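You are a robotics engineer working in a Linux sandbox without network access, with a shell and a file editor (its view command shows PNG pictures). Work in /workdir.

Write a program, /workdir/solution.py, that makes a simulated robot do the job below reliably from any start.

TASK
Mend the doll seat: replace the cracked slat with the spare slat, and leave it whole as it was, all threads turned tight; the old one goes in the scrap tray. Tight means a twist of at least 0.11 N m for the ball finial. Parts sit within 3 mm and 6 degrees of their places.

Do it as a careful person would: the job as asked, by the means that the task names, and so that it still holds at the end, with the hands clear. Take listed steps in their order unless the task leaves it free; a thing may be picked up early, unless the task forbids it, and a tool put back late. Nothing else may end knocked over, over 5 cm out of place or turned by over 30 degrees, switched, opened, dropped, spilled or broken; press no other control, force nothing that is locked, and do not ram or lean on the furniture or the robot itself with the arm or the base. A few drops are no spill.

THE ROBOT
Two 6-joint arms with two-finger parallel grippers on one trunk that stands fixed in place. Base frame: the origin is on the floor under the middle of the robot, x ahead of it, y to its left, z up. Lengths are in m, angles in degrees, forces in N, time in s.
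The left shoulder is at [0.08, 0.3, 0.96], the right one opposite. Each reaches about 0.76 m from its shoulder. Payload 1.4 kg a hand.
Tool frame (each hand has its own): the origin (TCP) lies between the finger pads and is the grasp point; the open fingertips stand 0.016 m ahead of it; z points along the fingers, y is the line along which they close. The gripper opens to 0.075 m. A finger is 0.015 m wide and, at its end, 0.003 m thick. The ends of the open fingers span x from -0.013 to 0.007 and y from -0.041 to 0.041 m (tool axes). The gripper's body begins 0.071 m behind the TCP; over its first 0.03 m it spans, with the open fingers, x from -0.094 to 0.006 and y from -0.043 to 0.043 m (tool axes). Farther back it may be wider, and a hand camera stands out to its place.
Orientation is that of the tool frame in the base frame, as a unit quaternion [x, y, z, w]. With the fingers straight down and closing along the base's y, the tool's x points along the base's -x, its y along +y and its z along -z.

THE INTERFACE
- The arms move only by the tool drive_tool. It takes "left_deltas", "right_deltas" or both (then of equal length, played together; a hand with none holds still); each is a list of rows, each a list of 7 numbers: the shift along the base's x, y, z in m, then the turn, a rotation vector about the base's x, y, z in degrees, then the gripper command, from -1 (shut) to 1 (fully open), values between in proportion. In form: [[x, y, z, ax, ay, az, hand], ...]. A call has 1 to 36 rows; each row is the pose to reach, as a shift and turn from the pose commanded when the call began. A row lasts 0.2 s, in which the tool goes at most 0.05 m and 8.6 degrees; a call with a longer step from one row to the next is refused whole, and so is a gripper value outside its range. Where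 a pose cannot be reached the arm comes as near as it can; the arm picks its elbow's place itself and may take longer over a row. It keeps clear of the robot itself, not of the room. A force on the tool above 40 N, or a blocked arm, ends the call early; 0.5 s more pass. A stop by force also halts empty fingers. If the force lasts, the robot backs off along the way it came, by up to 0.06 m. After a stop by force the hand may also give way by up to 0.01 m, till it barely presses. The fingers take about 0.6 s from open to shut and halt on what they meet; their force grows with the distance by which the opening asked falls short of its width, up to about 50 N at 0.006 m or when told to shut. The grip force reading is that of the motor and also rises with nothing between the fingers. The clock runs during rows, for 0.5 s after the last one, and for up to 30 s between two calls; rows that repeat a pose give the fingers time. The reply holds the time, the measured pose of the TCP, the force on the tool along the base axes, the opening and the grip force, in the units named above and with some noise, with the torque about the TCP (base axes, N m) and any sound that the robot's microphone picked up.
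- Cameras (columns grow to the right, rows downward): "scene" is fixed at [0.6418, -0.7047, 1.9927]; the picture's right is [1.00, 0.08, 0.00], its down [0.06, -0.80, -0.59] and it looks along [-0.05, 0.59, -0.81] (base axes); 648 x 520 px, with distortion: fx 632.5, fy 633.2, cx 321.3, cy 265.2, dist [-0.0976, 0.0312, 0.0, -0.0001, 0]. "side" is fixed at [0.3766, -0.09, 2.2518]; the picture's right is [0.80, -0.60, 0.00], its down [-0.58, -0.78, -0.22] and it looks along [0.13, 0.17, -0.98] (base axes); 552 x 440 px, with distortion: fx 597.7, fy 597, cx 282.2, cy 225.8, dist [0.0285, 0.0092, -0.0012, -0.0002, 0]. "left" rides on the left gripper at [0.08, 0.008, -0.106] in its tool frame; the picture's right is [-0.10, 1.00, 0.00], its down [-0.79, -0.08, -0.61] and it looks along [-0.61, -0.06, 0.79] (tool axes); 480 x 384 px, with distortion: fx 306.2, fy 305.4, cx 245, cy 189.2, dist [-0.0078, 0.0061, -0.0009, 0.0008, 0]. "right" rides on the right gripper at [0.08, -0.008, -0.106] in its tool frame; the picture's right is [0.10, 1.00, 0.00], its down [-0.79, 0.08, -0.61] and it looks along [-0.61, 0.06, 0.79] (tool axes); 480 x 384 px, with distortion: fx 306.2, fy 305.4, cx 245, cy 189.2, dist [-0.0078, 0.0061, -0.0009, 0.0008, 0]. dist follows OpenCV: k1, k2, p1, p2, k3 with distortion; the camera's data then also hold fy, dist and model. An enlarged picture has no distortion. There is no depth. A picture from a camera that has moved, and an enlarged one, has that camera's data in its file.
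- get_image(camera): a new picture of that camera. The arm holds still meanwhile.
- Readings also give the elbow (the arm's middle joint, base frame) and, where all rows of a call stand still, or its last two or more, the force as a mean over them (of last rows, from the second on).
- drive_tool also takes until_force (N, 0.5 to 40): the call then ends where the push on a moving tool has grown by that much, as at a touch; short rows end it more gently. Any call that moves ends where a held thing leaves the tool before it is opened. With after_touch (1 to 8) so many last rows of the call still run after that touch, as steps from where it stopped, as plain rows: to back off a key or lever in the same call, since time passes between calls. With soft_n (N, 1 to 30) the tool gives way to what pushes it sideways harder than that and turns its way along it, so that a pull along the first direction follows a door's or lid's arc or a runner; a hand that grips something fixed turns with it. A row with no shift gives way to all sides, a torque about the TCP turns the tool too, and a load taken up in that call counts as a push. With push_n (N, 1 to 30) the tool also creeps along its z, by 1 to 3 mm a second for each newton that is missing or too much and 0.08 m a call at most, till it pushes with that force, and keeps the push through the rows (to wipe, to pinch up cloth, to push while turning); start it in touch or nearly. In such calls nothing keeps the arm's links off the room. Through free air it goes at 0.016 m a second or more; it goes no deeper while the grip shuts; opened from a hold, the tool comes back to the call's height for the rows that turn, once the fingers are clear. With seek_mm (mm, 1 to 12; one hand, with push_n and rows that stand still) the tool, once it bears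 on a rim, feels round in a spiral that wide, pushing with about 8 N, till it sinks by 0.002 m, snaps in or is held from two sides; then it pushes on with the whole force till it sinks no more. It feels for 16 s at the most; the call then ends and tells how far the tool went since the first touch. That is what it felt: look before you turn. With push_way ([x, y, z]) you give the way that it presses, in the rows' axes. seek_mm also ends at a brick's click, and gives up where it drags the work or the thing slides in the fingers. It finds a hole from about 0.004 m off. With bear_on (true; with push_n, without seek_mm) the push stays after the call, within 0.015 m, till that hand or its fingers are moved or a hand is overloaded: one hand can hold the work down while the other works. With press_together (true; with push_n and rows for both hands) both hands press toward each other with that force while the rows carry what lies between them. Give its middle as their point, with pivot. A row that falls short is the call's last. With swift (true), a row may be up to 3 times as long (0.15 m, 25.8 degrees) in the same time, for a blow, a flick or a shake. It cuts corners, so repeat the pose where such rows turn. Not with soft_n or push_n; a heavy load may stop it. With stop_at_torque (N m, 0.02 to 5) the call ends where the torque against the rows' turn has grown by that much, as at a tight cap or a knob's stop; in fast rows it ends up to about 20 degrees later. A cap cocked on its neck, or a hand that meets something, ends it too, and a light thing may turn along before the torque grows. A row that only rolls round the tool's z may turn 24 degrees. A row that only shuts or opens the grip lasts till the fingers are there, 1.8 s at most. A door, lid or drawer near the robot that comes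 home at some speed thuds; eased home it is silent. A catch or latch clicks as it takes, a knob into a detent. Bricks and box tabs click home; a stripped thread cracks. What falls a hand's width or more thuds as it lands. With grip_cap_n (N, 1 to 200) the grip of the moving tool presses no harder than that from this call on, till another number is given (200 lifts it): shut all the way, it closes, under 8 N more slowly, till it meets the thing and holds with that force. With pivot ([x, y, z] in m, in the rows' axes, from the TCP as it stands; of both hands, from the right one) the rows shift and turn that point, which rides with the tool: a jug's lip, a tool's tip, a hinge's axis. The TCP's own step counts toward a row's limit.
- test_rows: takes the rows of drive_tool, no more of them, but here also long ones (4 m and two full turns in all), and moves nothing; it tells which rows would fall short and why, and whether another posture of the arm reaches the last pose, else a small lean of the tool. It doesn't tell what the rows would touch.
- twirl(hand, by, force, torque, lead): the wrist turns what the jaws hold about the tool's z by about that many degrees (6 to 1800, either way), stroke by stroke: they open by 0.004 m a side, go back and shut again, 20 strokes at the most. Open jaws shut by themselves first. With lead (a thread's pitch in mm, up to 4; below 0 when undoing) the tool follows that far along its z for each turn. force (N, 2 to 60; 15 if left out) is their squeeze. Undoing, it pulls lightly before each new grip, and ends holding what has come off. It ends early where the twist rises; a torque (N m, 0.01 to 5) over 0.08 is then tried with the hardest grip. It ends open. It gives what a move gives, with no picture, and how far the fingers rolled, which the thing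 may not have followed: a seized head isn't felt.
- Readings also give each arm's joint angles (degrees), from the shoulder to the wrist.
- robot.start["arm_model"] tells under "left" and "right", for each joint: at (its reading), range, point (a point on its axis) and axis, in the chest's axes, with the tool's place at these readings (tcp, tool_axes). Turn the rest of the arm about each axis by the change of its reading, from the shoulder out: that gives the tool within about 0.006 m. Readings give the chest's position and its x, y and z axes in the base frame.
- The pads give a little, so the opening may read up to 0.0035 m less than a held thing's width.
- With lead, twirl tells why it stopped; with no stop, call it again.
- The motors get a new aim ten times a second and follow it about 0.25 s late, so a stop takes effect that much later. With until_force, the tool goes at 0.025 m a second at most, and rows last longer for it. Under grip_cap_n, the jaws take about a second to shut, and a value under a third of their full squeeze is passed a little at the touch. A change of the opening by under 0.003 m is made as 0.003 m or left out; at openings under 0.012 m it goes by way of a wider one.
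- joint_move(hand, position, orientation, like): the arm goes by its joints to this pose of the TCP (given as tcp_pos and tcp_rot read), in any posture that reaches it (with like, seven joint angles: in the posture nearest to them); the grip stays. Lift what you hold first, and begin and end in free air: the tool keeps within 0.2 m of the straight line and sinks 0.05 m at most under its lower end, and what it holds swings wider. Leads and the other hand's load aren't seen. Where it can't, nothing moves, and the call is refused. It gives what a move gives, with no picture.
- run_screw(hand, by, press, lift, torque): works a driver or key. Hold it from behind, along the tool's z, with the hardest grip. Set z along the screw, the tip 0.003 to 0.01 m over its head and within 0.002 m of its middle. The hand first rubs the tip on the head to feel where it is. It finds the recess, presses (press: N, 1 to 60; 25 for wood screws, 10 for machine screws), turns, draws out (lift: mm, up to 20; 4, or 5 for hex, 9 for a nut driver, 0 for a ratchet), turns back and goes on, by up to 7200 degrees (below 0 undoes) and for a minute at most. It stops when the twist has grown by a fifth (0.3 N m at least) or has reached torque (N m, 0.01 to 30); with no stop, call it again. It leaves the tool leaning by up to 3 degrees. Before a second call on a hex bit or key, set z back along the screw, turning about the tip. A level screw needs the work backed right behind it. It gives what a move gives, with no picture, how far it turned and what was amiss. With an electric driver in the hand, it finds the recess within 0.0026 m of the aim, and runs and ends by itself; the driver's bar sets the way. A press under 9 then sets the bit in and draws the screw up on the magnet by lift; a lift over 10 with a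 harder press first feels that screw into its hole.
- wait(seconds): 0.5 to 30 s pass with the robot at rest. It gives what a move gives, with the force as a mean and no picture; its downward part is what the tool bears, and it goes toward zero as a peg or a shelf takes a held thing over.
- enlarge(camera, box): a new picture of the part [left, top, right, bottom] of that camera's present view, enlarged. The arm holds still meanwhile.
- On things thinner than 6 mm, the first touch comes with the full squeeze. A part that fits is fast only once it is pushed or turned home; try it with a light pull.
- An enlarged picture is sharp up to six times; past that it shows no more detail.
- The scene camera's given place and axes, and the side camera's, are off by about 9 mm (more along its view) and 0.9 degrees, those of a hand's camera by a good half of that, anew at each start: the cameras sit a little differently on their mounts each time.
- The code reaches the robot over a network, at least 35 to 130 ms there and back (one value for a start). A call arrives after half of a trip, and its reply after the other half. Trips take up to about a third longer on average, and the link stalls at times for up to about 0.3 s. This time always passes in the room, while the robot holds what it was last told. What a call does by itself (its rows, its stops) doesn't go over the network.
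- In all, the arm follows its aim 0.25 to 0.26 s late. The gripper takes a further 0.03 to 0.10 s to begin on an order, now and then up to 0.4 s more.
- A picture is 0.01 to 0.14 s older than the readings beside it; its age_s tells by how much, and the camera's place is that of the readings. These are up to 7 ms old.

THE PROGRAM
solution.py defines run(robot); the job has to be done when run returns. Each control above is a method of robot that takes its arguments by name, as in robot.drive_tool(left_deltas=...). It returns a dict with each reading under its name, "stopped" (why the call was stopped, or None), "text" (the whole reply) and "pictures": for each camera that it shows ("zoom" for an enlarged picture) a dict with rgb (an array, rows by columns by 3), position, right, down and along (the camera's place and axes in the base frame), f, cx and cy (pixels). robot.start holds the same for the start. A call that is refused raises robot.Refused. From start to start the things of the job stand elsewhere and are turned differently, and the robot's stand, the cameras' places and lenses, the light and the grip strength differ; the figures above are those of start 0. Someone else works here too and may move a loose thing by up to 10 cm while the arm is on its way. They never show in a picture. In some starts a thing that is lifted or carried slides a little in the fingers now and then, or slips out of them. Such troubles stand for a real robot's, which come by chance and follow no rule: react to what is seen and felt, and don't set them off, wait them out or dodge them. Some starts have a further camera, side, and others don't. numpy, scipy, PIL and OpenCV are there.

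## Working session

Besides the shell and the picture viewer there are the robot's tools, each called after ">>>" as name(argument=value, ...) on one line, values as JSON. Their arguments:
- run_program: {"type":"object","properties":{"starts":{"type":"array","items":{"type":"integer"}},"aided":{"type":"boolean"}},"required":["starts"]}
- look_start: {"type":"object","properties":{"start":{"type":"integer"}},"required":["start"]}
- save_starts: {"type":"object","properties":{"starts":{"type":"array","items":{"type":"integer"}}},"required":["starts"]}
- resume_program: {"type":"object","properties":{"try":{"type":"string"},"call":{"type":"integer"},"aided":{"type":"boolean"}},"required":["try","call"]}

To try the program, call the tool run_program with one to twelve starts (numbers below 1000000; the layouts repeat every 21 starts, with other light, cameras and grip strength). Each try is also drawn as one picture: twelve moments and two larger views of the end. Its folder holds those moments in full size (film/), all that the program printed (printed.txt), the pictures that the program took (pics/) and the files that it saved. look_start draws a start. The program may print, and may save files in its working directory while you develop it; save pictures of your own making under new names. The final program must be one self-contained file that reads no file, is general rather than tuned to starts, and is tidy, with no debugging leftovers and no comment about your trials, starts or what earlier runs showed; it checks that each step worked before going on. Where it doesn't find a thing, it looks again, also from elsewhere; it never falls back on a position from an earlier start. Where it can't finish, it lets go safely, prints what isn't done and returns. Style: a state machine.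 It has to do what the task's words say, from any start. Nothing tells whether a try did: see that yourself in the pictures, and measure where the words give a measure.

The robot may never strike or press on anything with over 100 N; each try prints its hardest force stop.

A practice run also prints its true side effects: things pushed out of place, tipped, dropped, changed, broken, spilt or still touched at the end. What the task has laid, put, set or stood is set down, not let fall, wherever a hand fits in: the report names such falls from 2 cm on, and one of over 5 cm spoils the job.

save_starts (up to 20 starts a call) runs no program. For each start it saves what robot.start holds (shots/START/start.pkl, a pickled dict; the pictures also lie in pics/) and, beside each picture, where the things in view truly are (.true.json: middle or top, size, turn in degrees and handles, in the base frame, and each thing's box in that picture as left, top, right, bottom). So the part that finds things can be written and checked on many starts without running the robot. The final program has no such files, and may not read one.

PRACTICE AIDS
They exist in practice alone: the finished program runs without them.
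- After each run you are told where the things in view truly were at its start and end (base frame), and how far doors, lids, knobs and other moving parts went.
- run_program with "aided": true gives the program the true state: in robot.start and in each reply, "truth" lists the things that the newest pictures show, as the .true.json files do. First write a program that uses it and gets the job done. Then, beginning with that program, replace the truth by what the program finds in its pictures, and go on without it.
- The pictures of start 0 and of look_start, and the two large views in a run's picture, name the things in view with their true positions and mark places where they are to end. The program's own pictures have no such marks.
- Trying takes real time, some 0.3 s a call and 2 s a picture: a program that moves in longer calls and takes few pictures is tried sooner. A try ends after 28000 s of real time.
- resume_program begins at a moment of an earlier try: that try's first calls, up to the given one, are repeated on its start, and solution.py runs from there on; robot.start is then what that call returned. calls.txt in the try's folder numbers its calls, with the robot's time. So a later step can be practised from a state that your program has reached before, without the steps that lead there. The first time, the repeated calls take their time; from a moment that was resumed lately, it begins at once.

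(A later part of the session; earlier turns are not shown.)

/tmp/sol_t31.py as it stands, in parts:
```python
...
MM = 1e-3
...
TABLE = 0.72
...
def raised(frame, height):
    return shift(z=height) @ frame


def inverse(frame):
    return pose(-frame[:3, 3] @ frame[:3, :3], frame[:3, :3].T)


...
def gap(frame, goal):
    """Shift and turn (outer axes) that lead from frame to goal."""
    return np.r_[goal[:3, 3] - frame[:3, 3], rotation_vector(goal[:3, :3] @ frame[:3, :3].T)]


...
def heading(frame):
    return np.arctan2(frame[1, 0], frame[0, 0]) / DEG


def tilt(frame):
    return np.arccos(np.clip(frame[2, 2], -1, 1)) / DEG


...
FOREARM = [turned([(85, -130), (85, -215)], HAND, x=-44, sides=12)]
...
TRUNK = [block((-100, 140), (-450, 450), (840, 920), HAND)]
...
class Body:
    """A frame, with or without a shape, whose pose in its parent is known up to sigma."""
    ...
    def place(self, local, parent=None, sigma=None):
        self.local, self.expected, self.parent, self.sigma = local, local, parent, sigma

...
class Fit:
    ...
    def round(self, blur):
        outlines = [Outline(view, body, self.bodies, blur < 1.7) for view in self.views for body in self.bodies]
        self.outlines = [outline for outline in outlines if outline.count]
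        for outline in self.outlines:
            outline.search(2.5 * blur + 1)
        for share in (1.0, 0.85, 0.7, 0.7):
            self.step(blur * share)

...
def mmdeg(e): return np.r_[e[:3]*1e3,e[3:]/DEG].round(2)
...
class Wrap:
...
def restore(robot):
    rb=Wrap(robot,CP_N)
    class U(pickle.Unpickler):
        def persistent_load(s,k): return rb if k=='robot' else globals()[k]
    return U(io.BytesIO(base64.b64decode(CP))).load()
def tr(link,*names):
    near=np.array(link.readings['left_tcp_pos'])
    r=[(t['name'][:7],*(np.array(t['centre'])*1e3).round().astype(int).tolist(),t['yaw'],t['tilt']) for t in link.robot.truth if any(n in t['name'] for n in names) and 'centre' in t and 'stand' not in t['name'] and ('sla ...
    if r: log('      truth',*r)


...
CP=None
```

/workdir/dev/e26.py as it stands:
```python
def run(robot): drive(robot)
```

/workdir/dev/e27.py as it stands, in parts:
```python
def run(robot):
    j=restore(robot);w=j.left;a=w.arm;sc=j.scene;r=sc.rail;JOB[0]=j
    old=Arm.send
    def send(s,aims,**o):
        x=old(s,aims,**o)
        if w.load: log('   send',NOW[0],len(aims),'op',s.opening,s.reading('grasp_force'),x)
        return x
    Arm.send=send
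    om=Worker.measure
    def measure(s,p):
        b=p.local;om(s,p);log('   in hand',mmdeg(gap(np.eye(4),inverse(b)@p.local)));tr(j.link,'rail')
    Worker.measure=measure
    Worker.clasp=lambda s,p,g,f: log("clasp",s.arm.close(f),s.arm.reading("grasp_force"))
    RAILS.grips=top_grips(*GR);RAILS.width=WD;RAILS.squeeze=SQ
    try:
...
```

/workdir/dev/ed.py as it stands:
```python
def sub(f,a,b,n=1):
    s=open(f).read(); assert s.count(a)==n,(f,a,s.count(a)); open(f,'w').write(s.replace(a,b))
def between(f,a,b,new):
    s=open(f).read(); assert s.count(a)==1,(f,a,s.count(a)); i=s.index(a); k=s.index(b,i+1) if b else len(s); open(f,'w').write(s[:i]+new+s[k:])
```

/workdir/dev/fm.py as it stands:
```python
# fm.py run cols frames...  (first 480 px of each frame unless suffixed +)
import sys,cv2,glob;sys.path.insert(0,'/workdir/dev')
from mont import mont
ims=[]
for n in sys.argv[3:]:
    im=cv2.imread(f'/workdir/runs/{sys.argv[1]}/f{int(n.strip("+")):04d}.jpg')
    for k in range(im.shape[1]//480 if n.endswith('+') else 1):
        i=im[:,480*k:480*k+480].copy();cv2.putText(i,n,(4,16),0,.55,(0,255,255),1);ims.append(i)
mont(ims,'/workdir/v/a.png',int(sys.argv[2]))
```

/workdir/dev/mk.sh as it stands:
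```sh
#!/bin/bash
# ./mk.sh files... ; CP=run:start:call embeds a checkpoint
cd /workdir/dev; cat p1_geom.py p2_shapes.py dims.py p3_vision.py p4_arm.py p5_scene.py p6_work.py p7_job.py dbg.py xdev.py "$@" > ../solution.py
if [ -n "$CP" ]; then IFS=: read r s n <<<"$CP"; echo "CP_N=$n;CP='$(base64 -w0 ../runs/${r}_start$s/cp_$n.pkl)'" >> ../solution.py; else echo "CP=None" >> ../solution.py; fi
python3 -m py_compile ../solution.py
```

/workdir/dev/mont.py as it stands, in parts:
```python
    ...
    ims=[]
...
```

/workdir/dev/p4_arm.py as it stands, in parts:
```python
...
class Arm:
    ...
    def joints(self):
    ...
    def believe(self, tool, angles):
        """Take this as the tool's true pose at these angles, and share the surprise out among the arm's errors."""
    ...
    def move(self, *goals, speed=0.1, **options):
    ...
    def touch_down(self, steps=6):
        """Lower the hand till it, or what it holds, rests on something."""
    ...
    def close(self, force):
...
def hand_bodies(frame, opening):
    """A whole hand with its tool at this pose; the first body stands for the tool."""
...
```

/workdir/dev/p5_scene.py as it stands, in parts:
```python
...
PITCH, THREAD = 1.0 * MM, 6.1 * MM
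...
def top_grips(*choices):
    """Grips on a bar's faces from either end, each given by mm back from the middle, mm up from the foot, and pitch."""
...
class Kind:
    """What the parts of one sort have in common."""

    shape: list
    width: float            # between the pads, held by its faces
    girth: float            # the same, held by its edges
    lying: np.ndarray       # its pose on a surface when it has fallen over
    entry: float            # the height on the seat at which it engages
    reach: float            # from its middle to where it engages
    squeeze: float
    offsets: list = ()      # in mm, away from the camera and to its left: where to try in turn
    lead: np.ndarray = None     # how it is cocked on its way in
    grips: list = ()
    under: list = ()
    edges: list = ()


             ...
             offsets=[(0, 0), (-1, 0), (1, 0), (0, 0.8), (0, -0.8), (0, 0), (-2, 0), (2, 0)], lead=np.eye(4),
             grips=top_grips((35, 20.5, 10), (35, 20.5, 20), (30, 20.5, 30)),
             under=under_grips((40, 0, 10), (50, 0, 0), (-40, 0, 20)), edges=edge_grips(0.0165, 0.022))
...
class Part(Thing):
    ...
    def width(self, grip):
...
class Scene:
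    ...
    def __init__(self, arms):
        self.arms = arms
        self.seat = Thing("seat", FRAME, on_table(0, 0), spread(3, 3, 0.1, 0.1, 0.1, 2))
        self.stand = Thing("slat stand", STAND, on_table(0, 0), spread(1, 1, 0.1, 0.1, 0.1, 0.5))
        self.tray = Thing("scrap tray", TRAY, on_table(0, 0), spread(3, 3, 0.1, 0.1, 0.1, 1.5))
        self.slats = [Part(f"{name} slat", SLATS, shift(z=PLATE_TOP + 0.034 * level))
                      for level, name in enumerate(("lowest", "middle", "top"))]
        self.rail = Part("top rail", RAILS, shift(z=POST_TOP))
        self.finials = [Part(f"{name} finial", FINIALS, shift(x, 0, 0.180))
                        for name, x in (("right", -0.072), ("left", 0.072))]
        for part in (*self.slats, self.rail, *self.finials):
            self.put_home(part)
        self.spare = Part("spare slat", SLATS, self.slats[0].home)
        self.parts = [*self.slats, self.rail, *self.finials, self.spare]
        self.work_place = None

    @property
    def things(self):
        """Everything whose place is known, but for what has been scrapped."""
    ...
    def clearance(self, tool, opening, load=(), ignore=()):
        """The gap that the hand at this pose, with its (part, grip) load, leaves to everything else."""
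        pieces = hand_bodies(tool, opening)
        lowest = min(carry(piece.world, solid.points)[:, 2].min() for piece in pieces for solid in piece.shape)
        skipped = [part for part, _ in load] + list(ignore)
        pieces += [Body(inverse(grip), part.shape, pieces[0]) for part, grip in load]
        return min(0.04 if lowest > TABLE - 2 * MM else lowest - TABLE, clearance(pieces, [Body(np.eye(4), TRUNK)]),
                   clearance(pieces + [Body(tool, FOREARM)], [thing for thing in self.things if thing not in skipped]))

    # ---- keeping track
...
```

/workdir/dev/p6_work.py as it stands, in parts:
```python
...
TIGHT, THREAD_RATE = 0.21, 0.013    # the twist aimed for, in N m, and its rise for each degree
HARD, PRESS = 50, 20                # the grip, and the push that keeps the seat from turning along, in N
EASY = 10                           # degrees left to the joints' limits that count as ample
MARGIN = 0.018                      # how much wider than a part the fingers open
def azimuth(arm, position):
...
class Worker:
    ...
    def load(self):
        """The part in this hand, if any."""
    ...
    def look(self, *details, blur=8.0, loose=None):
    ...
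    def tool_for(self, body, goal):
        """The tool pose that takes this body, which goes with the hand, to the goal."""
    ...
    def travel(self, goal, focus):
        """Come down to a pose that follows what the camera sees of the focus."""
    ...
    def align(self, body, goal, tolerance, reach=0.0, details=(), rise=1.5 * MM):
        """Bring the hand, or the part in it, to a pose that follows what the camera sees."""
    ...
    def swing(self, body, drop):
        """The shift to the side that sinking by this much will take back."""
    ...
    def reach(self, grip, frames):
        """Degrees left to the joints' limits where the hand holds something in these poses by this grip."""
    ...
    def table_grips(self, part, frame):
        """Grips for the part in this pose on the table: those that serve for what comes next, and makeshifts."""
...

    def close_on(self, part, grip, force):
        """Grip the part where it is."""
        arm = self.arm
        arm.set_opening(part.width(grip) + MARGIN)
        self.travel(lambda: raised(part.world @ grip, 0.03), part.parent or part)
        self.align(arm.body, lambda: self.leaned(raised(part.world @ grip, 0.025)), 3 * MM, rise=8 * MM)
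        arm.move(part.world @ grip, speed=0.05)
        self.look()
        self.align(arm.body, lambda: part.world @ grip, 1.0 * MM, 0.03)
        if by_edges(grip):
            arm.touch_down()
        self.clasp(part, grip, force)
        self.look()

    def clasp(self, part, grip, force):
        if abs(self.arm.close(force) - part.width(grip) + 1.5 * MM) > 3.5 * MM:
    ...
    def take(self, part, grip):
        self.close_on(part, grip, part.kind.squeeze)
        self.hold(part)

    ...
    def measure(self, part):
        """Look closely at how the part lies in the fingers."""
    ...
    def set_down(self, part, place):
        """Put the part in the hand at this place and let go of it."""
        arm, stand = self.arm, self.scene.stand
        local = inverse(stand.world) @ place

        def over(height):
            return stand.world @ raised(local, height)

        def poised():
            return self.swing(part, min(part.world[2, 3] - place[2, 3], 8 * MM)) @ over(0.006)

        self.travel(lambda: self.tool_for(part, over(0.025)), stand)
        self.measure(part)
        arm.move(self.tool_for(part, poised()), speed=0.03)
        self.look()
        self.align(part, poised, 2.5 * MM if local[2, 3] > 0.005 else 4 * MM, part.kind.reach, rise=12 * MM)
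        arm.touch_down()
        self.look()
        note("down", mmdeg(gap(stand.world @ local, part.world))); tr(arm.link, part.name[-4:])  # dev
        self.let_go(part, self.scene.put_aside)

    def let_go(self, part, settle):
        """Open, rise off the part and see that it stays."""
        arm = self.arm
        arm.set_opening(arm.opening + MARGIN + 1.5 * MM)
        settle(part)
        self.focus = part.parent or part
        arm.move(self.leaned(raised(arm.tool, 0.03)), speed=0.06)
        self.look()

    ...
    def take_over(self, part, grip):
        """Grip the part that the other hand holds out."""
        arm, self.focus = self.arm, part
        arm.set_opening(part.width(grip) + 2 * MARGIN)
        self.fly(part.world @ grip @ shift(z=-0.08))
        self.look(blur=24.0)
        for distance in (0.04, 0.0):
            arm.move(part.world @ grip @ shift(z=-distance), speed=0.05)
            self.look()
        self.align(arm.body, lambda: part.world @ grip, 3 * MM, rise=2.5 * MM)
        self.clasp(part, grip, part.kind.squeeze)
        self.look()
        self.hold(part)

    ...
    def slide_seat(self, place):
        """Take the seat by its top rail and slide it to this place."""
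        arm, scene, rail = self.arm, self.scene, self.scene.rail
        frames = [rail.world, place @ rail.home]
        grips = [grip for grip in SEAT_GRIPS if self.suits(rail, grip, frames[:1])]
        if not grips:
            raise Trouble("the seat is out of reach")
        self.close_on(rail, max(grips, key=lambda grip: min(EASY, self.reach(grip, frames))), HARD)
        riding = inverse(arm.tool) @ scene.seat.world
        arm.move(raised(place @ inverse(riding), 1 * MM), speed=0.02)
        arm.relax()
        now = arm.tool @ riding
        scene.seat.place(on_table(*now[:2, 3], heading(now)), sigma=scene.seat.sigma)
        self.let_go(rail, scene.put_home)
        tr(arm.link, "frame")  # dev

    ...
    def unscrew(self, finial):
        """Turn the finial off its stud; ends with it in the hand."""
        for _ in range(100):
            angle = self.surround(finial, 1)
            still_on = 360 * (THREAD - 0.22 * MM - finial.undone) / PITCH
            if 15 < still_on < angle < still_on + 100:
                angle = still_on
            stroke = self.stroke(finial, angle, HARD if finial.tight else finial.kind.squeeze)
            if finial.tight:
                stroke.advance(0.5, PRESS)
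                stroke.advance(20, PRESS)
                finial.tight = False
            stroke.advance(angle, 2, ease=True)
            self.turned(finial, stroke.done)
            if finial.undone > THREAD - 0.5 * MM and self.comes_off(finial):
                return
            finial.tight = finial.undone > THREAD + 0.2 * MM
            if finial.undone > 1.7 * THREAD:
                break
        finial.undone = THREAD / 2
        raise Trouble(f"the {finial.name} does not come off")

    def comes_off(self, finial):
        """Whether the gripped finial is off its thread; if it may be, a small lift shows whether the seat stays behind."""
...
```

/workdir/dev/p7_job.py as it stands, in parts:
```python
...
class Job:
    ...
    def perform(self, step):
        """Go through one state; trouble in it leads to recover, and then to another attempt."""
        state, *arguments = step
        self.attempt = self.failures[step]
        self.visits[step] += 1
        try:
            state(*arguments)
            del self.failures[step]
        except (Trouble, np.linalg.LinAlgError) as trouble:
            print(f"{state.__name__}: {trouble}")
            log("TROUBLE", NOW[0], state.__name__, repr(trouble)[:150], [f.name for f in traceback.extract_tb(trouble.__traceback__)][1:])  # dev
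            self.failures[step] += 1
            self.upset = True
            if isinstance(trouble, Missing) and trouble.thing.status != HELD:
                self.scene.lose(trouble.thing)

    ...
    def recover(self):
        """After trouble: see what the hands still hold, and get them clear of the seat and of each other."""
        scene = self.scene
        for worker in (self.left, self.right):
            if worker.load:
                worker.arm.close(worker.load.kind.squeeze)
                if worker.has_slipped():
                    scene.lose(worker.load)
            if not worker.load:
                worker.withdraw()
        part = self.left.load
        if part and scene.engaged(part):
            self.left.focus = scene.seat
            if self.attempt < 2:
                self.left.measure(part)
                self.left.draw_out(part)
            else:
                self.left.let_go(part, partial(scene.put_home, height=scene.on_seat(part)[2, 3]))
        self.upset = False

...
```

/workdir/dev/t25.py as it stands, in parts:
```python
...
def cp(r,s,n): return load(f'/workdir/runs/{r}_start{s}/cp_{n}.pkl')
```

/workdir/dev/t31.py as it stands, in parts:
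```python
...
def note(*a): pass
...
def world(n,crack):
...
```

```bash
cd /workdir/dev; grep "look#\|align" ../runs/050_start8/log.txt | cut -c1-170 | tail -12; ls ../runs/050_start8/f*.jpg | tail -8
```

```text
679 align [-0.65 -0.24  0.88 -0.13 -0.4  -0.09]
      look#335 [-0.9 -0.9  0.4 -1.5 -0.2 -0.9] seat [382. 104.] -5 seat:63/64 tray:84/90 toprai:50/51
      look#337 [-1.  -0.9  0.4 -1.6 -0.8 -0.9] seat [382. 104.] -6 seat:52/52 tray:92/97 toprai:56/56
      look#342 [-1.3 -0.6  0.6 -1.  -0.5 -1.1] seat [383. 104.] -5 seat:81/99 stand:38/46 tray:34/38 cracke:34/38 middle:31/32 topsla:31/32 toprai:57/57 rightf:14/16 left
      look#344 [-1.4 -0.9  0.7 -1.8 -0.2 -0.9] seat [385. 106.] -5 seat:25/27 stand:95/102 cracke:5/5 toprai:59/59 rightf:26/26
      look#347 [-1.4 -1.   0.6 -2.  -0.2 -0.9] seat [385. 107.] -6 seat:22/25 stand:97/102 cracke:5/5 toprai:185/187 rightf:24/24
      look#349 [-1.5 -1.4  0.5 -2.   0.1 -1.1] seat [385. 107.] -6 seat:23/25 stand:86/90 toprai:56/57 rightf:20/21
699 align [-3.75 -6.66 -8.06 -0.6   0.74 -0.06]
      look#351 [-1.2 -1.4  0.6 -1.9  0.5 -1.2] seat [384. 106.] -6 seat:20/22 stand:89/98 toprai:57/57 rightf:19/24
701 align [ 1.09 -3.67 -5.84 -0.36  0.16 -0.11]
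      look#354 [-1.2 -1.5  0.6 -2.   0.5 -1.3] seat [383. 106.] -6 seat:21/24 stand:87/92 toprai:56/56 rightf:16/22
      look#357 [-1.2 -1.5  0.6 -2.   0.6 -1.2] seat [384. 108.] -6 seat:28/30 stand:87/91 cracke:8/8 toprai:111/112 rightf:22/24
../runs/050_start8/f0337.jpg
../runs/050_start8/f0342.jpg
../runs/050_start8/f0344.jpg
../runs/050_start8/f0347.jpg
../runs/050_start8/f0349.jpg
../runs/050_start8/f0351.jpg
../runs/050_start8/f0354.jpg
../runs/050_start8/f0357.jpg
```

```bash
cd /workdir/dev; python3 fm.py 050_start8 2 342 344 349 354
```

```text
(no output)
```

View /workdir/v/a.png

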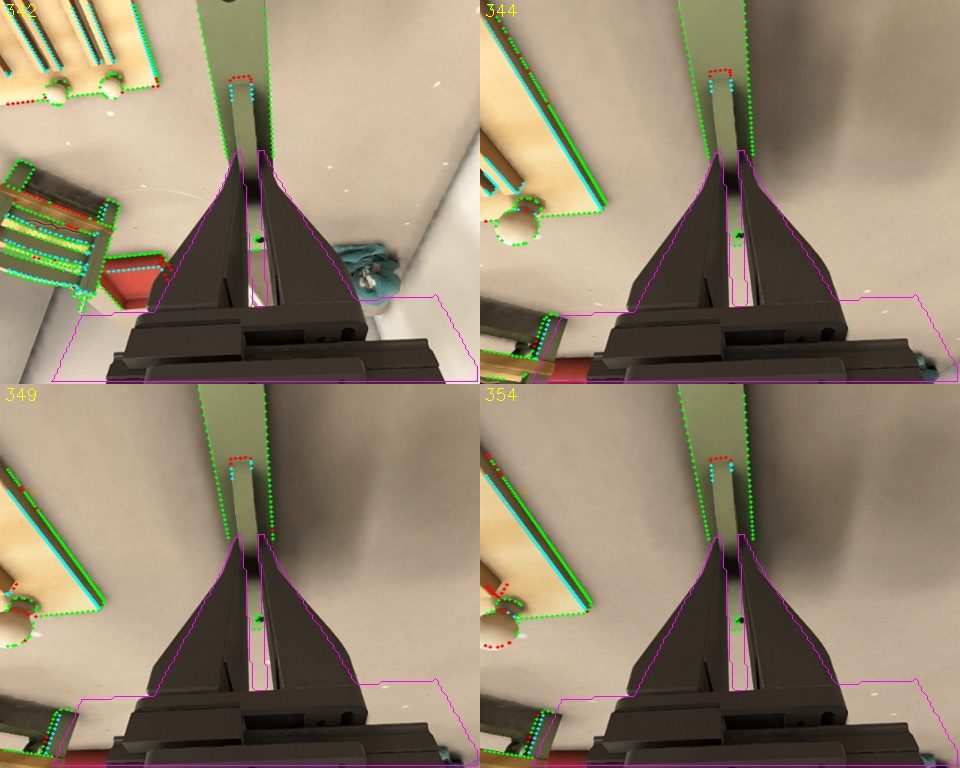

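```bash
cd /workdir/dev; CP=038:8:325 ./mk.sh e27.py; echo 'GR=[(35,19,10),(35,19,20)];WD=0.022;SQ=50;WATCH=0' >> ../solution.py
```

```text
(no output)
```

>>> resume_program(try="038_start8", call=325, aided=true)

```text
start 8: the program ran to its end; ended at 730 s after 58 calls; force stops 0; side effects: none; picture: runs/051_start8/film.png
truly, at the start (base frame, m): doll seat frame middle [0.371, 0.044, 0.815], turned -8.0 degrees; spare slat middle [0.217, 0.318, 0.746], turned -47.0 degrees; back slat middle [0.379, 0.103, 0.835], turned -8.0 degrees; back slat middle [0.379, 0.103, 0.869], turned -8.0 degrees; top rail middle [0.379, 0.103, 0.903], turned -8.0 degrees; ball finial middle [0.308, 0.113, 0.916], turned -8.0 degrees; ball finial middle [0.451, 0.092, 0.916], turned -8.0 degrees; cracked slat middle [0.379, 0.103, 0.801], turned -8.0 degrees; scrap top [0.601, -0.12, 0.724], turned -50.0 degrees; slat stand middle [0.239, 0.339, 0.73], turned -47.0 degrees; scrap tray middle [0.601, -0.12, 0.737], turned -50.0 degrees
truly, at the end (base frame, m): doll seat frame middle [0.373, 0.045, 0.815], turned -8.0 degrees; spare slat middle [0.217, 0.318, 0.746], turned -47.0 degrees; back slat middle [0.381, 0.104, 0.835], turned -8.0 degrees; back slat middle [0.381, 0.104, 0.869], turned -8.0 degrees; top rail middle [0.454, 0.473, 0.736], turned -47.0 degrees; ball finial middle [0.371, 0.33, 0.744], turned 118.0 degrees; ball finial middle [0.323, 0.287, 0.744], turned 4.0 degrees; cracked slat middle [0.381, 0.104, 0.801], turned -8.0 degrees; scrap top [0.601, -0.12, 0.724], turned -50.0 degrees; slat stand middle [0.239, 0.339, 0.73], turned -47.0 degrees; scrap tray middle [0.601, -0.12, 0.737], turned -50.0 degrees
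```

```bash
cd /workdir/dev; grep -v "look#\|align" ../runs/051_start8/log.txt | cut -c1-150;  CP=038:8:325 ./mk.sh e27.py; echo 'GR=[(14,34.5,20),(14,34.5,10)];WD=0.008;SQ=30;WATCH=0' >> ../solution.py
```

```text
clasp 0.0211 46.0
   send 683.8 9 op 0.0211 45.4 None
684 out 31.4 [-0.86  0.98 32.03  0.15  0.09  0.3 ]
      truth ('doll se', 373, 45, 815, -8.0, 0) ('top rai', 381, 105, 934, -7.0, 1)
      truth ('top rai', 381, 105, 934, -7.0, 1)
684 place [ 40. 245.   0.   0.   0.   0.]
   send 689.9 21 op 0.0211 45.9 None
   send 694.5 12 op 0.0211 46.3 None
   in hand [-0.36 -0.04  0.31  0.06  0.14  0.  ]
      truth ('top rai', 447, 472, 762, -48.0, 1)
   send 698.6 7 op 0.0211 45.7 None
   send 700.3 4 op 0.0211 45.7 None
   send 701.9 3 op 0.0211 45.4 None
   send 703.7 4 op 0.0211 46.0 None
   send 705.4 4 op 0.0211 45.3 None
   send 707.2 4 op 0.0211 45.4 None
   send 708.9 4 op 0.0211 45.5 None
   send 710.6 4 op 0.0211 45.5 None
   send 712.3 4 op 0.0211 45.6 None
   send 714.1 4 op 0.0211 45.6 None
   send 715.8 4 op 0.0211 45.4 None
   send 717.5 4 op 0.0211 45.1 None
   send 719.3 4 op 0.0211 45.9 None
   send 721.0 4 op 0.0211 45.3 None
   send 722.8 4 op 0.0211 45.7 None
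   send 724.7 5 op 0.0211 45.8 None
725 sink 0.1 of 11.1
   send 725.8 2 op 0.0211 45.9 None
726 down [10.63  5.7  16.22  1.26 -1.29 -0.3 ]
      truth ('top rai', 454, 474, 738, -47.0, 2)
   send 727.8 2 op 0.0409 0.1 None
```

>>> resume_program(try="038_start8", call=325, aided=true)

```text
start 8: the program ran to its end; ended at 723 s after 45 calls; force stops 0; side effects: none; picture: runs/052_start8/film.png
truly, at the start (base frame, m): doll seat frame middle [0.371, 0.044, 0.815], turned -8.0 degrees; spare slat middle [0.217, 0.318, 0.746], turned -47.0 degrees; back slat middle [0.379, 0.103, 0.835], turned -8.0 degrees; back slat middle [0.379, 0.103, 0.869], turned -8.0 degrees; top rail middle [0.379, 0.103, 0.903], turned -8.0 degrees; ball finial middle [0.308, 0.113, 0.916], turned -8.0 degrees; ball finial middle [0.451, 0.092, 0.916], turned -8.0 degrees; cracked slat middle [0.379, 0.103, 0.801], turned -8.0 degrees; scrap top [0.601, -0.12, 0.724], turned -50.0 degrees; slat stand middle [0.239, 0.339, 0.73], turned -47.0 degrees; scrap tray middle [0.601, -0.12, 0.737], turned -50.0 degrees
truly, at the end (base frame, m): doll seat frame middle [0.373, 0.045, 0.815], turned -8.0 degrees; spare slat middle [0.217, 0.318, 0.746], turned -47.0 degrees; back slat middle [0.381, 0.104, 0.835], turned -8.0 degrees; back slat middle [0.381, 0.104, 0.869], turned -8.0 degrees; top rail middle [0.45, 0.47, 0.736], turned -48.0 degrees; ball finial middle [0.371, 0.33, 0.744], turned 118.0 degrees; ball finial middle [0.323, 0.287, 0.744], turned 4.0 degrees; cracked slat middle [0.381, 0.104, 0.801], turned -8.0 degrees; scrap top [0.601, -0.12, 0.724], turned -50.0 degrees; slat stand middle [0.239, 0.339, 0.73], turned -47.0 degrees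; scrap tray middle [0.601, -0.12, 0.737], turned -50.0 degrees
```

```bash
cd /workdir/dev; grep -v "look#\|align" ../runs/052_start8/log.txt | cut -c1-150
```

```text
clasp 0.007 45.4
   send 691.6 9 op 0.007 45.8 None
692 out 31.6 [-2.8   2.33 32.21  0.24  0.64 -0.11]
      truth ('doll se', 373, 45, 815, -8.0, 0) ('top rai', 379, 105, 933, -8.0, 1)
      truth ('top rai', 379, 105, 933, -8.0, 1)
692 place [ 40. 245.   0.   0.   0.   0.]
   send 697.7 21 op 0.007 45.2 None
   send 702.4 12 op 0.007 45.5 None
   in hand [-0.87  0.22  0.79  0.61  0.4  -0.02]
      truth ('top rai', 447, 470, 761, -47.0, 1)
   send 707.4 7 op 0.007 45.8 None
   send 708.9 2 op 0.007 45.7 None
   send 709.9 2 op 0.007 45.3 None
   send 710.9 2 op 0.007 45.0 None
   send 712.0 2 op 0.007 45.7 None
   send 713.0 2 op 0.007 45.7 None
   send 714.2 2 op 0.007 45.7 None
   send 716.3 5 op 0.007 45.5 None
716 sink 4.2 of 9.7
   send 717.9 5 op 0.007 45.8 None
718 sink 0.4 of 9.7
   send 719.0 2 op 0.007 45.8 None
719 down [ 0.84  1.35  3.95 -0.67  0.4   1.18]
      truth ('top rai', 451, 470, 737, -48.0, 2)
   send 720.6 2 op 0.0259 0.1 None
```

```bash
cd /workdir/runs; for r in 039 040 041 042; do echo == $r; grep -v "look#\|align" ${r}_start8/log.txt | cut -c1-170 | head -12; done; grep "align" 051_start8/log.txt | tail -14
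```

```text
== 039
   send 697.3 9 op 0.0212 27.4 None
697 out 27.1 [-1.43  0.29 27.92  0.43  3.33  0.32]
      truth ('doll se', 373, 45, 815, -8.0, 0) ('top rai', 381, 104, 929, -7.0, 4)
      truth ('top rai', 381, 104, 929, -7.0, 4)
697 place [ 40. 245.   0.   0.   0.   0.]
   REPLY 354 stopped stopped in row 6 (left hand): the held thing left the tool; the commanded pose is now the measured one
   REPLY 354 heard thud
   REPLY 354 stopped in row 6 (left hand) the held thing left the tool; the commanded pose is now the measured one
   send 701.8 21 op 0.0 0.0 stopped in row 6 (left hand): the held thing left the tool; the commanded pose is now the measured one
TROUBLE the left arm was stopped: stopped in row 6 (left hand): the held thing left the tool; the commanded pose is now the measured one
== 040
   send 690.7 9 op 0.0212 27.9 None
691 out 31.9 [-0.73  0.39 32.27  0.3  -0.27 -0.03]
      truth ('doll se', 373, 45, 815, -8.0, 0) ('top rai', 380, 104, 934, -8.0, 0)
      truth ('top rai', 380, 104, 934, -8.0, 0)
   in hand [-0.39 -0.06  0.46 -0.22  0.24  0.01]
      truth ('top rai', 381, 104, 935, -8.0, 0)
   in hand [-0.01  0.   -0.   -0.01  0.    0.02]
      truth ('top rai', 381, 104, 936, -8.0, 0)
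   in hand [ 0.04 -0.01 -0.09 -0.03 -0.02  0.  ]
      truth ('top rai', 382, 103, 937, -8.0, 0)
705 place [ 40. 245.   0.   0.   0.   0.]
   REPLY 359 stopped stopped in row 13 (left hand): the held thing left the tool; the commanded pose is now the measured one
== 041
TROUBLE the top rail is not between the fingers
== 042
clasp 0.0209 37.6
   REPLY 343 stopped stopped in row 4 (left hand): the held thing left the tool; the commanded pose is now the measured one
   REPLY 343 stopped in row 4 (left hand) the held thing left the tool; the commanded pose is now the measured one
   send 690.0 9 op 0.0068 50.5 stopped in row 4 (left hand): the held thing left the tool; the commanded pose is now the measured one
TROUBLE the left arm was stopped: stopped in row 4 (left hand): the held thing left the tool; the commanded pose is now the measured one
699 align [-2.74 -2.57 -7.71 -1.85  1.63  0.24]
700 align [-4.67 -2.4  -4.96 -1.    0.75  0.46]
702 align [-5.51 -2.39 -6.36 -1.42  0.86  0.79]
704 align [-6.17 -2.54 -7.57 -1.75  0.88  0.95]
705 align [-7.21 -2.01 -8.22 -1.59  0.94  0.97]
707 align [-7.67 -2.34 -9.36 -1.7   1.02  0.93]
709 align [-8.1  -2.2  -9.53 -1.84  0.86  0.96]
711 align [-6.84 -3.44 -9.12 -1.16  1.13  0.08]
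712 align [-6.52 -3.69 -8.6  -0.84  1.1  -0.22]
714 align [-6.34 -3.79 -8.57 -0.8   1.26 -0.26]
716 align [-6.14 -3.6  -8.75 -0.92  1.18  0.15]
718 align [-6.38 -3.48 -9.21 -1.05  1.24  0.31]
719 align [-6.43 -3.51 -9.31 -1.07  1.26  0.31]
721 align [-6.27 -3.8  -9.38 -1.03  1.36  0.22]
```

```bash
cd /workdir/dev; python3 - <<'EOF'
from ed import *
import re
sub('p5_scene.py','''    squeeze: float
''','')
s=open('p5_scene.py').read();s=re.sub(r', squeeze=\d+','',s);open('p5_scene.py','w').write(s)
sub('p5_scene.py','top_grips((35, 20.5, 10), (35, 20.5, 20), (30, 20.5, 30))','top_grips((35, 19.5, 10), (35, 19.5, 20), (30, 19.5, 30))')
sub('p6_work.py','HARD, PRESS = 50, 20                # the grip, and the push that keeps the seat from turning along, in N',
 'HARD, GENTLE = 50, 20               # the usual grip, and the one for a thread that runs freely, in N\nPRESS = 20                          # the push that keeps the seat from turning along, in N')
sub('p6_work.py','def close_on(self, part, grip, force):','def close_on(self, part, grip):')
sub('p6_work.py','''        self.clasp(part, grip, force)
        self.look()

    def clasp(self, part, grip, force):''','''        self.clasp(part, grip)
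        self.look()

    def clasp(self, part, grip, force=HARD):''')
sub('p6_work.py','self.close_on(part, grip, part.kind.squeeze)','self.close_on(part, grip)')
sub('p6_work.py','self.clasp(part, grip, part.kind.squeeze)','self.clasp(part, grip)')
sub('p6_work.py','self.reach(grip, frames))), HARD)','self.reach(grip, frames))))')
sub('p6_work.py','finial.kind.squeeze','GENTLE',3)
sub('p6_work.py','''            if finial.undone > THREAD - 0.5 * MM and self.comes_off(finial):
                return
''','''            if finial.undone > THREAD - 0.5 * MM and self.comes_off(finial):
                return self.clasp(finial, finial.grip)
''')
sub('p7_job.py','worker.arm.close(worker.load.kind.squeeze)','worker.arm.close(HARD)')
between('p6_work.py','''        arm, stand = self.arm, self.scene.stand
        local = inverse''','''    def let_go(self''','''        arm, stand = self.arm, self.scene.stand
        local = inverse(stand.world) @ place
        drop, tolerance = (0.007, 2.5 * MM) if local[2, 3] > 0.005 else (0.018, 7 * MM)

        def poised():
            return self.swing(part, min(part.world[2, 3] - place[2, 3], drop + 2 * MM)) @ stand.world @ raised(local, drop)

        self.travel(lambda: self.tool_for(part, stand.world @ raised(local, 0.03)), stand)
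        self.measure(part)
        arm.move(self.tool_for(part, poised()), speed=0.03)
        self.look()
        self.align(part, poised, tolerance, part.kind.reach, rise=12 * MM)
        arm.touch_down()
        self.look()
        note("down", mmdeg(gap(stand.world @ local, part.world))); tr(arm.link, part.name[-4:])  # dev
        arm.believe(raised(arm.tool, place[2, 3] - part.world[2, 3]), arm.joints())
        arm.body.place(arm.tool)
        self.let_go(part, self.scene.put_aside)

''')
EOF
grep -n "squeeze" p*.py; grep -v "look#\|align" ../runs/038_start18/log.txt | tail -22 | cut -c1-200; cat t31.py t25.py
```

```text
      truth ('cracked', 606, -112, 764, -13.0, 165)
TROUBLE 867.2 scrap Trouble('the cracked slat is not down in the tray') ['scrap', 'lay_in_tray']
## cp 503 recover  t=867.2
## cp 508 scrap cracked slat t=874.2
874 tray place [ 0.    0.    0.    0.    0.   42.81] 0.013248146999328924
890 sink 8.3
892 sink 0.9
      truth ('cracked', 604, -118, 753, -12.0, 169)
## cp 525 fetch spare slat t=902.6
TROUBLE 902.6 fetch Trouble('the spare slat is out of reach') ['fetch']
## cp 525 recover  t=902.6
## cp 533 fetch spare slat t=914.7
TROUBLE 914.7 fetch Trouble('the spare slat is out of reach') ['fetch']
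## cp 533 recover  t=914.7
## cp 541 fetch spare slat t=926.1
TROUBLE 926.1 fetch Trouble('the spare slat is out of reach') ['fetch']
## cp 541 recover  t=926.1
## cp 549 fetch spare slat t=937.6
TROUBLE 937.6 fetch Trouble('the spare slat is out of reach') ['fetch']
## cp 549 recover  t=937.6
## cp 581 end t=982.5
{'drive_tool': [345, 895.8], 'joint_move': [45, 31.5], 'get_image': [150, 81.5], 'enlarge': [31, 24.0], 'test_rows': [10, 5.0]}
import sys,pickle,time
exec(open('/tmp/sol_t31.py').read())
def note(*a): pass
def log(*a): pass
from ortho import things,get
class Fake:
    class Refused(Exception): pass
    def __init__(s,n): s.start=pickle.load(open(f'/workdir/shots/{n}/start.pkl','rb'))
def permits(arm,tools):
    sg=1 if arm.side=='left' else -1
    return all(arm.room(t)>2 and np.hypot(t[0,3]-.06,t[1,3]-.3*sg)>(.157 if sg*azimuth(arm,t[:3,3])<35 else .225) for t in tools)
Arm.permits=permits
def take(w,part,grip): w.arm.body.place(part.world@grip);w.hold(part)
def set_down(w,part,place): w.aloft(place@part.grip);part.place(place);w.scene.put_aside(part)
def fly(w,goal): w.aloft(goal);w.arm.body.place(goal)
def home(w,part,h=None): w.scene.put_home(part);part.tight=True
def unscrew(w,f): p,a,b=w.sweep(f);assert b-a>=30;take(w,f,ball_grip(b-heading(f.world),p))
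def slide(w,place): w.scene.seat.place(place)
def tray(w,s): s.hang(SCRAPPED,None,None)
nop=lambda *a,**k:None
for k,f in dict(take=take,take_over=take,set_down=set_down,fly=fly,slide_home=home,start_thread=home,unscrew=unscrew,slide_seat=slide,lay_in_tray=tray,lift=nop,measure=nop,withdraw=nop,rest=nop,enter=nop,draw_out=nop,face_seat=nop).items(): setattr(Worker,k,f)
def world(n,crack):
    j=Job(Fake(n));sc=j.scene;T=things(n)
    for b,k in((sc.seat,'top rail'),(sc.stand,'slat stand'),(sc.tray,'scrap')):
        t=get(T,k);b.place(on_table(*t.get('centre',t.get('top'))[:2],t['yaw']),None,b.sigma);b.known=True
    sc.spare.place(sc.stand.world@shift(0,-.03,.009));sc.spare.known=True;j.seat_place=sc.seat.world
    sc.finials.sort(key=lambda part: np.linalg.norm(part.world[:3, 3] - j.left.arm.chain.points[0]))
    j.cracked=sc.slats[crack];sc.spare.home=j.cracked.home;return j
def short(st): return st[0].__name__[:4]+''.join(':'+''.join(w[0] for w in a.name.split()) for a in st[1:])
def play(n,crack,rng=None,verbose=False):
    j=world(n,crack);sc=j.scene;seq=[];when=rng.integers(0,12) if rng else -1;k=0;what=None
    while (st:=j.next_step()) and len(seq)<70:
        if j.left.load:
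            if k==when:
                p=j.left.load
                for _ in range(99):
                    c=sc.seat.world[:2,3]*(u:=rng.random())+(1-u)*carry(sc.stand.world,[0,.2,0])[:2]+rng.normal(0,.06,2)
                    F=on_table(*c,rng.uniform(0,360))@p.kind.lying
                    if clearance([Body(F,p.shape)],[t for t in sc.things if t is not p])>.003 and clearance([Body(F,p.shape)],[Body(sc.seat.world,[block((-82,82),(-131,13),(0,60),WOOD)])])>0: break
                p.place(F);sc.put_aside(p);seq=['DROP'];what=p.name,c.round(2),round(np.hypot(c[0]-.06,c[1]-.3),2),round(1e3*clearance([p],[t for t in sc.things if t is not p],.1));k+=1;continue
            k+=1
        seq.append(short(st))
        try: st[0](*st[1:])
        except Trouble as e: return False,what,seq,e
    return st is None,what,seq,None
if __name__=='__main__':
  if sys.argv[1]=='plain':
    for n in range(21):
        t=time.time();ok,_,seq,e=play(n,0);print(n,ok,len(seq),e,round(time.time()-t),seq[-3:] if not ok else '',flush=True)
  else:
    for i in range(int(sys.argv[1]),int(sys.argv[2])):
        rng=np.random.default_rng(i);ok,what,seq,e=play(i%21,0,rng);print(i,ok,what,' '.join(seq[1:7]),e or '',flush=True)
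import pickle,io,sys
exec(open('/workdir/solution.py').read())
def load(f):
    class U(pickle.Unpickler):
        def persistent_load(s,k): return None if k=='robot' else globals()[k]
        def find_class(s,m,n): return globals()[n] if n in globals() and not m.startswith(('numpy','builtins','copyreg')) else super().find_class(m,n)
    return U(open(f,'rb')).load()
if __name__=='__main__':
  import glob
  for r in sys.argv[1:]:
    for f in sorted(glob.glob(f'../runs/{r}/cp_*.pkl'),key=lambda f:int(f.split('_')[-1][:-4])):
        a=load(f).left.arm;print(f[-14:],a.kick.ravel(),(a.lag/DEG).ravel())
def cp(r,s,n): return load(f'/workdir/runs/{r}_start{s}/cp_{n}.pkl')
```

```bash
cd /workdir/dev; ./mk.sh e26.py; cat > t44.py <<'EOF'
exec(open('t25.py').read().replace("__main__","x"))
j=cp(sys.argv[1],sys.argv[2],sys.argv[3]);w=j.left;sc=j.scene;p=sc.spare
print(p.world[:3,3].round(3),heading(p.world),'seat',sc.seat.world[:3,3].round(3),heading(sc.seat.world),'stand',sc.stand.world[:3,3].round(3))
good,mk=w.table_grips(p,p.world)
for tag,G in (('good',good),('mk',mk)):
  for g in G:
    T=p.world@g;op=p.width(g)+MARGIN;H=hand_bodies(T,op);oth=[t for t in sc.things if t is not p]
    print(tag,(g[:3,3]*1e3).round(),round(180-tilt(g)),round(heading(g)),'room',round(w.reach(g,[p.world,raised(p.world,.03)])),'trunk',round(1e3*min(clearance(hand_bodies(raised(T,h),op),[Body(np.eye(4),TRUNK)]) for h in (0,.03))),'hand',round(1e3*clearance(H,oth)),'fore',round(1e3*clearance([Body(T,FOREARM)],oth)),'r %.3f az %.0f'%(np.hypot(T[0,3]-.06,T[1,3]-.3),azimuth(w.arm,T[:3,3])))
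EOF
python3 t44.py 038 18 525; grep -n test_rows -A0 ../runs/038_start18/calls.txt | tail -5 | cut -c1-200
```

```text
[0.2  0.29 0.73] 132.78322696137823 seat [0.37 0.14 0.72] 22.704128967818544 stand [0.22 0.31 0.72]
good [-22.   0.  29.] 15 180 room -25 trunk -12 hand 0 fore 40 r 0.154 az -11
good [-16.   0.  31.] 20 180 room -28 trunk -11 hand 1 fore 40 r 0.149 az -10
good [-22.   0.  32.] 15 180 room -25 trunk -12 hand 2 fore 40 r 0.154 az -11
good [-16.   0.  33.] 20 180 room -28 trunk -11 hand 3 fore 40 r 0.149 az -10
good [22. -0. 29.] 15 0 room 7 trunk -39 hand -1 fore 40 r 0.121 az 1
good [16. -0. 31.] 20 0 room 5 trunk -40 hand 1 fore 40 r 0.125 az -1
good [22. -0. 32.] 15 0 room 7 trunk -39 hand 3 fore 40 r 0.121 az 1
good [16. -0. 33.] 20 0 room 5 trunk -39 hand 3 fore 40 r 0.125 az -1
mk [ 0.  0. 32.] 0 180 room -6 trunk -38 hand 3 fore 40 r 0.137 az -6
mk [ 0.  0. 32.] 0 0 room 20 trunk -35 hand 3 fore 40 r 0.137 az -6
mk [20.  0. 32.] 0 180 room 2 trunk -38 hand 3 fore 40 r 0.122 az 0
mk [-20.   0.  32.] 0 0 room 24 trunk -22 hand 3 fore 40 r 0.152 az -11
mk [40.  0. 32.] 0 180 room 3 trunk -38 hand 3 fore 40 r 0.110 az 8
mk [-40.   0.  32.] 0 0 room 28 trunk -8 hand 3 fore 21 r 0.169 az -15
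mk [40.  0. 33.] 6 180 room 1 trunk -37 hand 4 fore 40 r 0.110 az 8
mk [-40.   0.  33.] 6 0 room 34 trunk -1 hand 4 fore 8 r 0.169 az -15
mk [46.  0. 32.] 3 180 room 2 trunk -40 hand 3 fore 40 r 0.106 az 11
mk [-46.   0.  32.] 3 0 room 32 trunk -1 hand 3 fore 9 r 0.174 az -16
mk [40.  0. 33.] 12 180 room 1 trunk -40 hand 3 fore 40 r 0.110 az 8
mk [-40.   0.  33.] 12 0 room 39 trunk 6 hand 3 fore -6 r 0.169 az -15
mk [45.  0. 33.] 24 180 room 4 trunk -40 hand 3 fore 40 r 0.107 az 10
mk [-45.   0.  33.] 24 0 room 34 trunk 20 hand -17 fore -41 r 0.173 az -16
mk [45.  0. 33.] 36 180 room 10 trunk -40 hand 4 fore 40 r 0.107 az 10
mk [-45.   0.  33.] 36 0 room 24 trunk 40 hand -36 fore -42 r 0.173 az -16
378:378 707.7 s test_rows
379:379 708.0 s test_rows
--
419:419 757.5 s test_rows
420:420 757.8 s test_rows
```

```bash
cd /workdir/dev; python3 - <<'EOF'
from ed import *
sub('p5_scene.py','''        self.work_place = None

''','''        self.work_place = None
        self.leeway = 0.0       # how much of the generous room that is kept round the forearm may be given up

''')
sub('p5_scene.py','''        return min(0.04 if lowest > TABLE - 2 * MM else lowest - TABLE, clearance(pieces, [Body(np.eye(4), TRUNK)]),
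                   clearance(pieces + [Body(tool, FOREARM)], [thing for thing in self.things if thing not in skipped]))
''','''        others = [thing for thing in self.things if thing not in skipped]
        return min(0.04 if lowest > TABLE - 2 * MM else lowest - TABLE, clearance(pieces, [Body(np.eye(4), TRUNK), *others]),
                   clearance([Body(tool, FOREARM)], others) + self.leeway)
''')
sub('p7_job.py','''        self.visits[step] += 1
''','''        self.scene.leeway = 6 * MM * self.attempt
        self.visits[step] += 1
''')
sub('t31.py','enter=nop,','enter=nop,perch=nop,')
sub('xdev.py',"    return U(io.BytesIO(base64.b64decode(CP))).load()","    j=U(io.BytesIO(base64.b64decode(CP))).load();j.scene.__dict__.setdefault('leeway',0.0);return j")
EOF
./mk.sh e26.py; cp ../solution.py /tmp/sol_t31.py; timeout 550 python3 t31.py plain
```

```text
0 True 29 None 9 
1 True 29 None 9 
2 True 27 None 7 
3 True 27 None 6 
4 True 29 None 8 
5 True 29 None 7 
6 True 27 None 8 
7 True 29 None 9 
8 True 29 None 6 
9 True 29 None 8 
10 True 29 None 9 
11 True 27 None 8 
12 True 27 None 10 
13 True 29 None 8 
14 True 27 None 8 
15 True 27 None 8 
16 True 29 None 9 
17 True 30 None 8 
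18 True 29 None 7 
19 True 29 None 10 
20 True 27 None 8 
```

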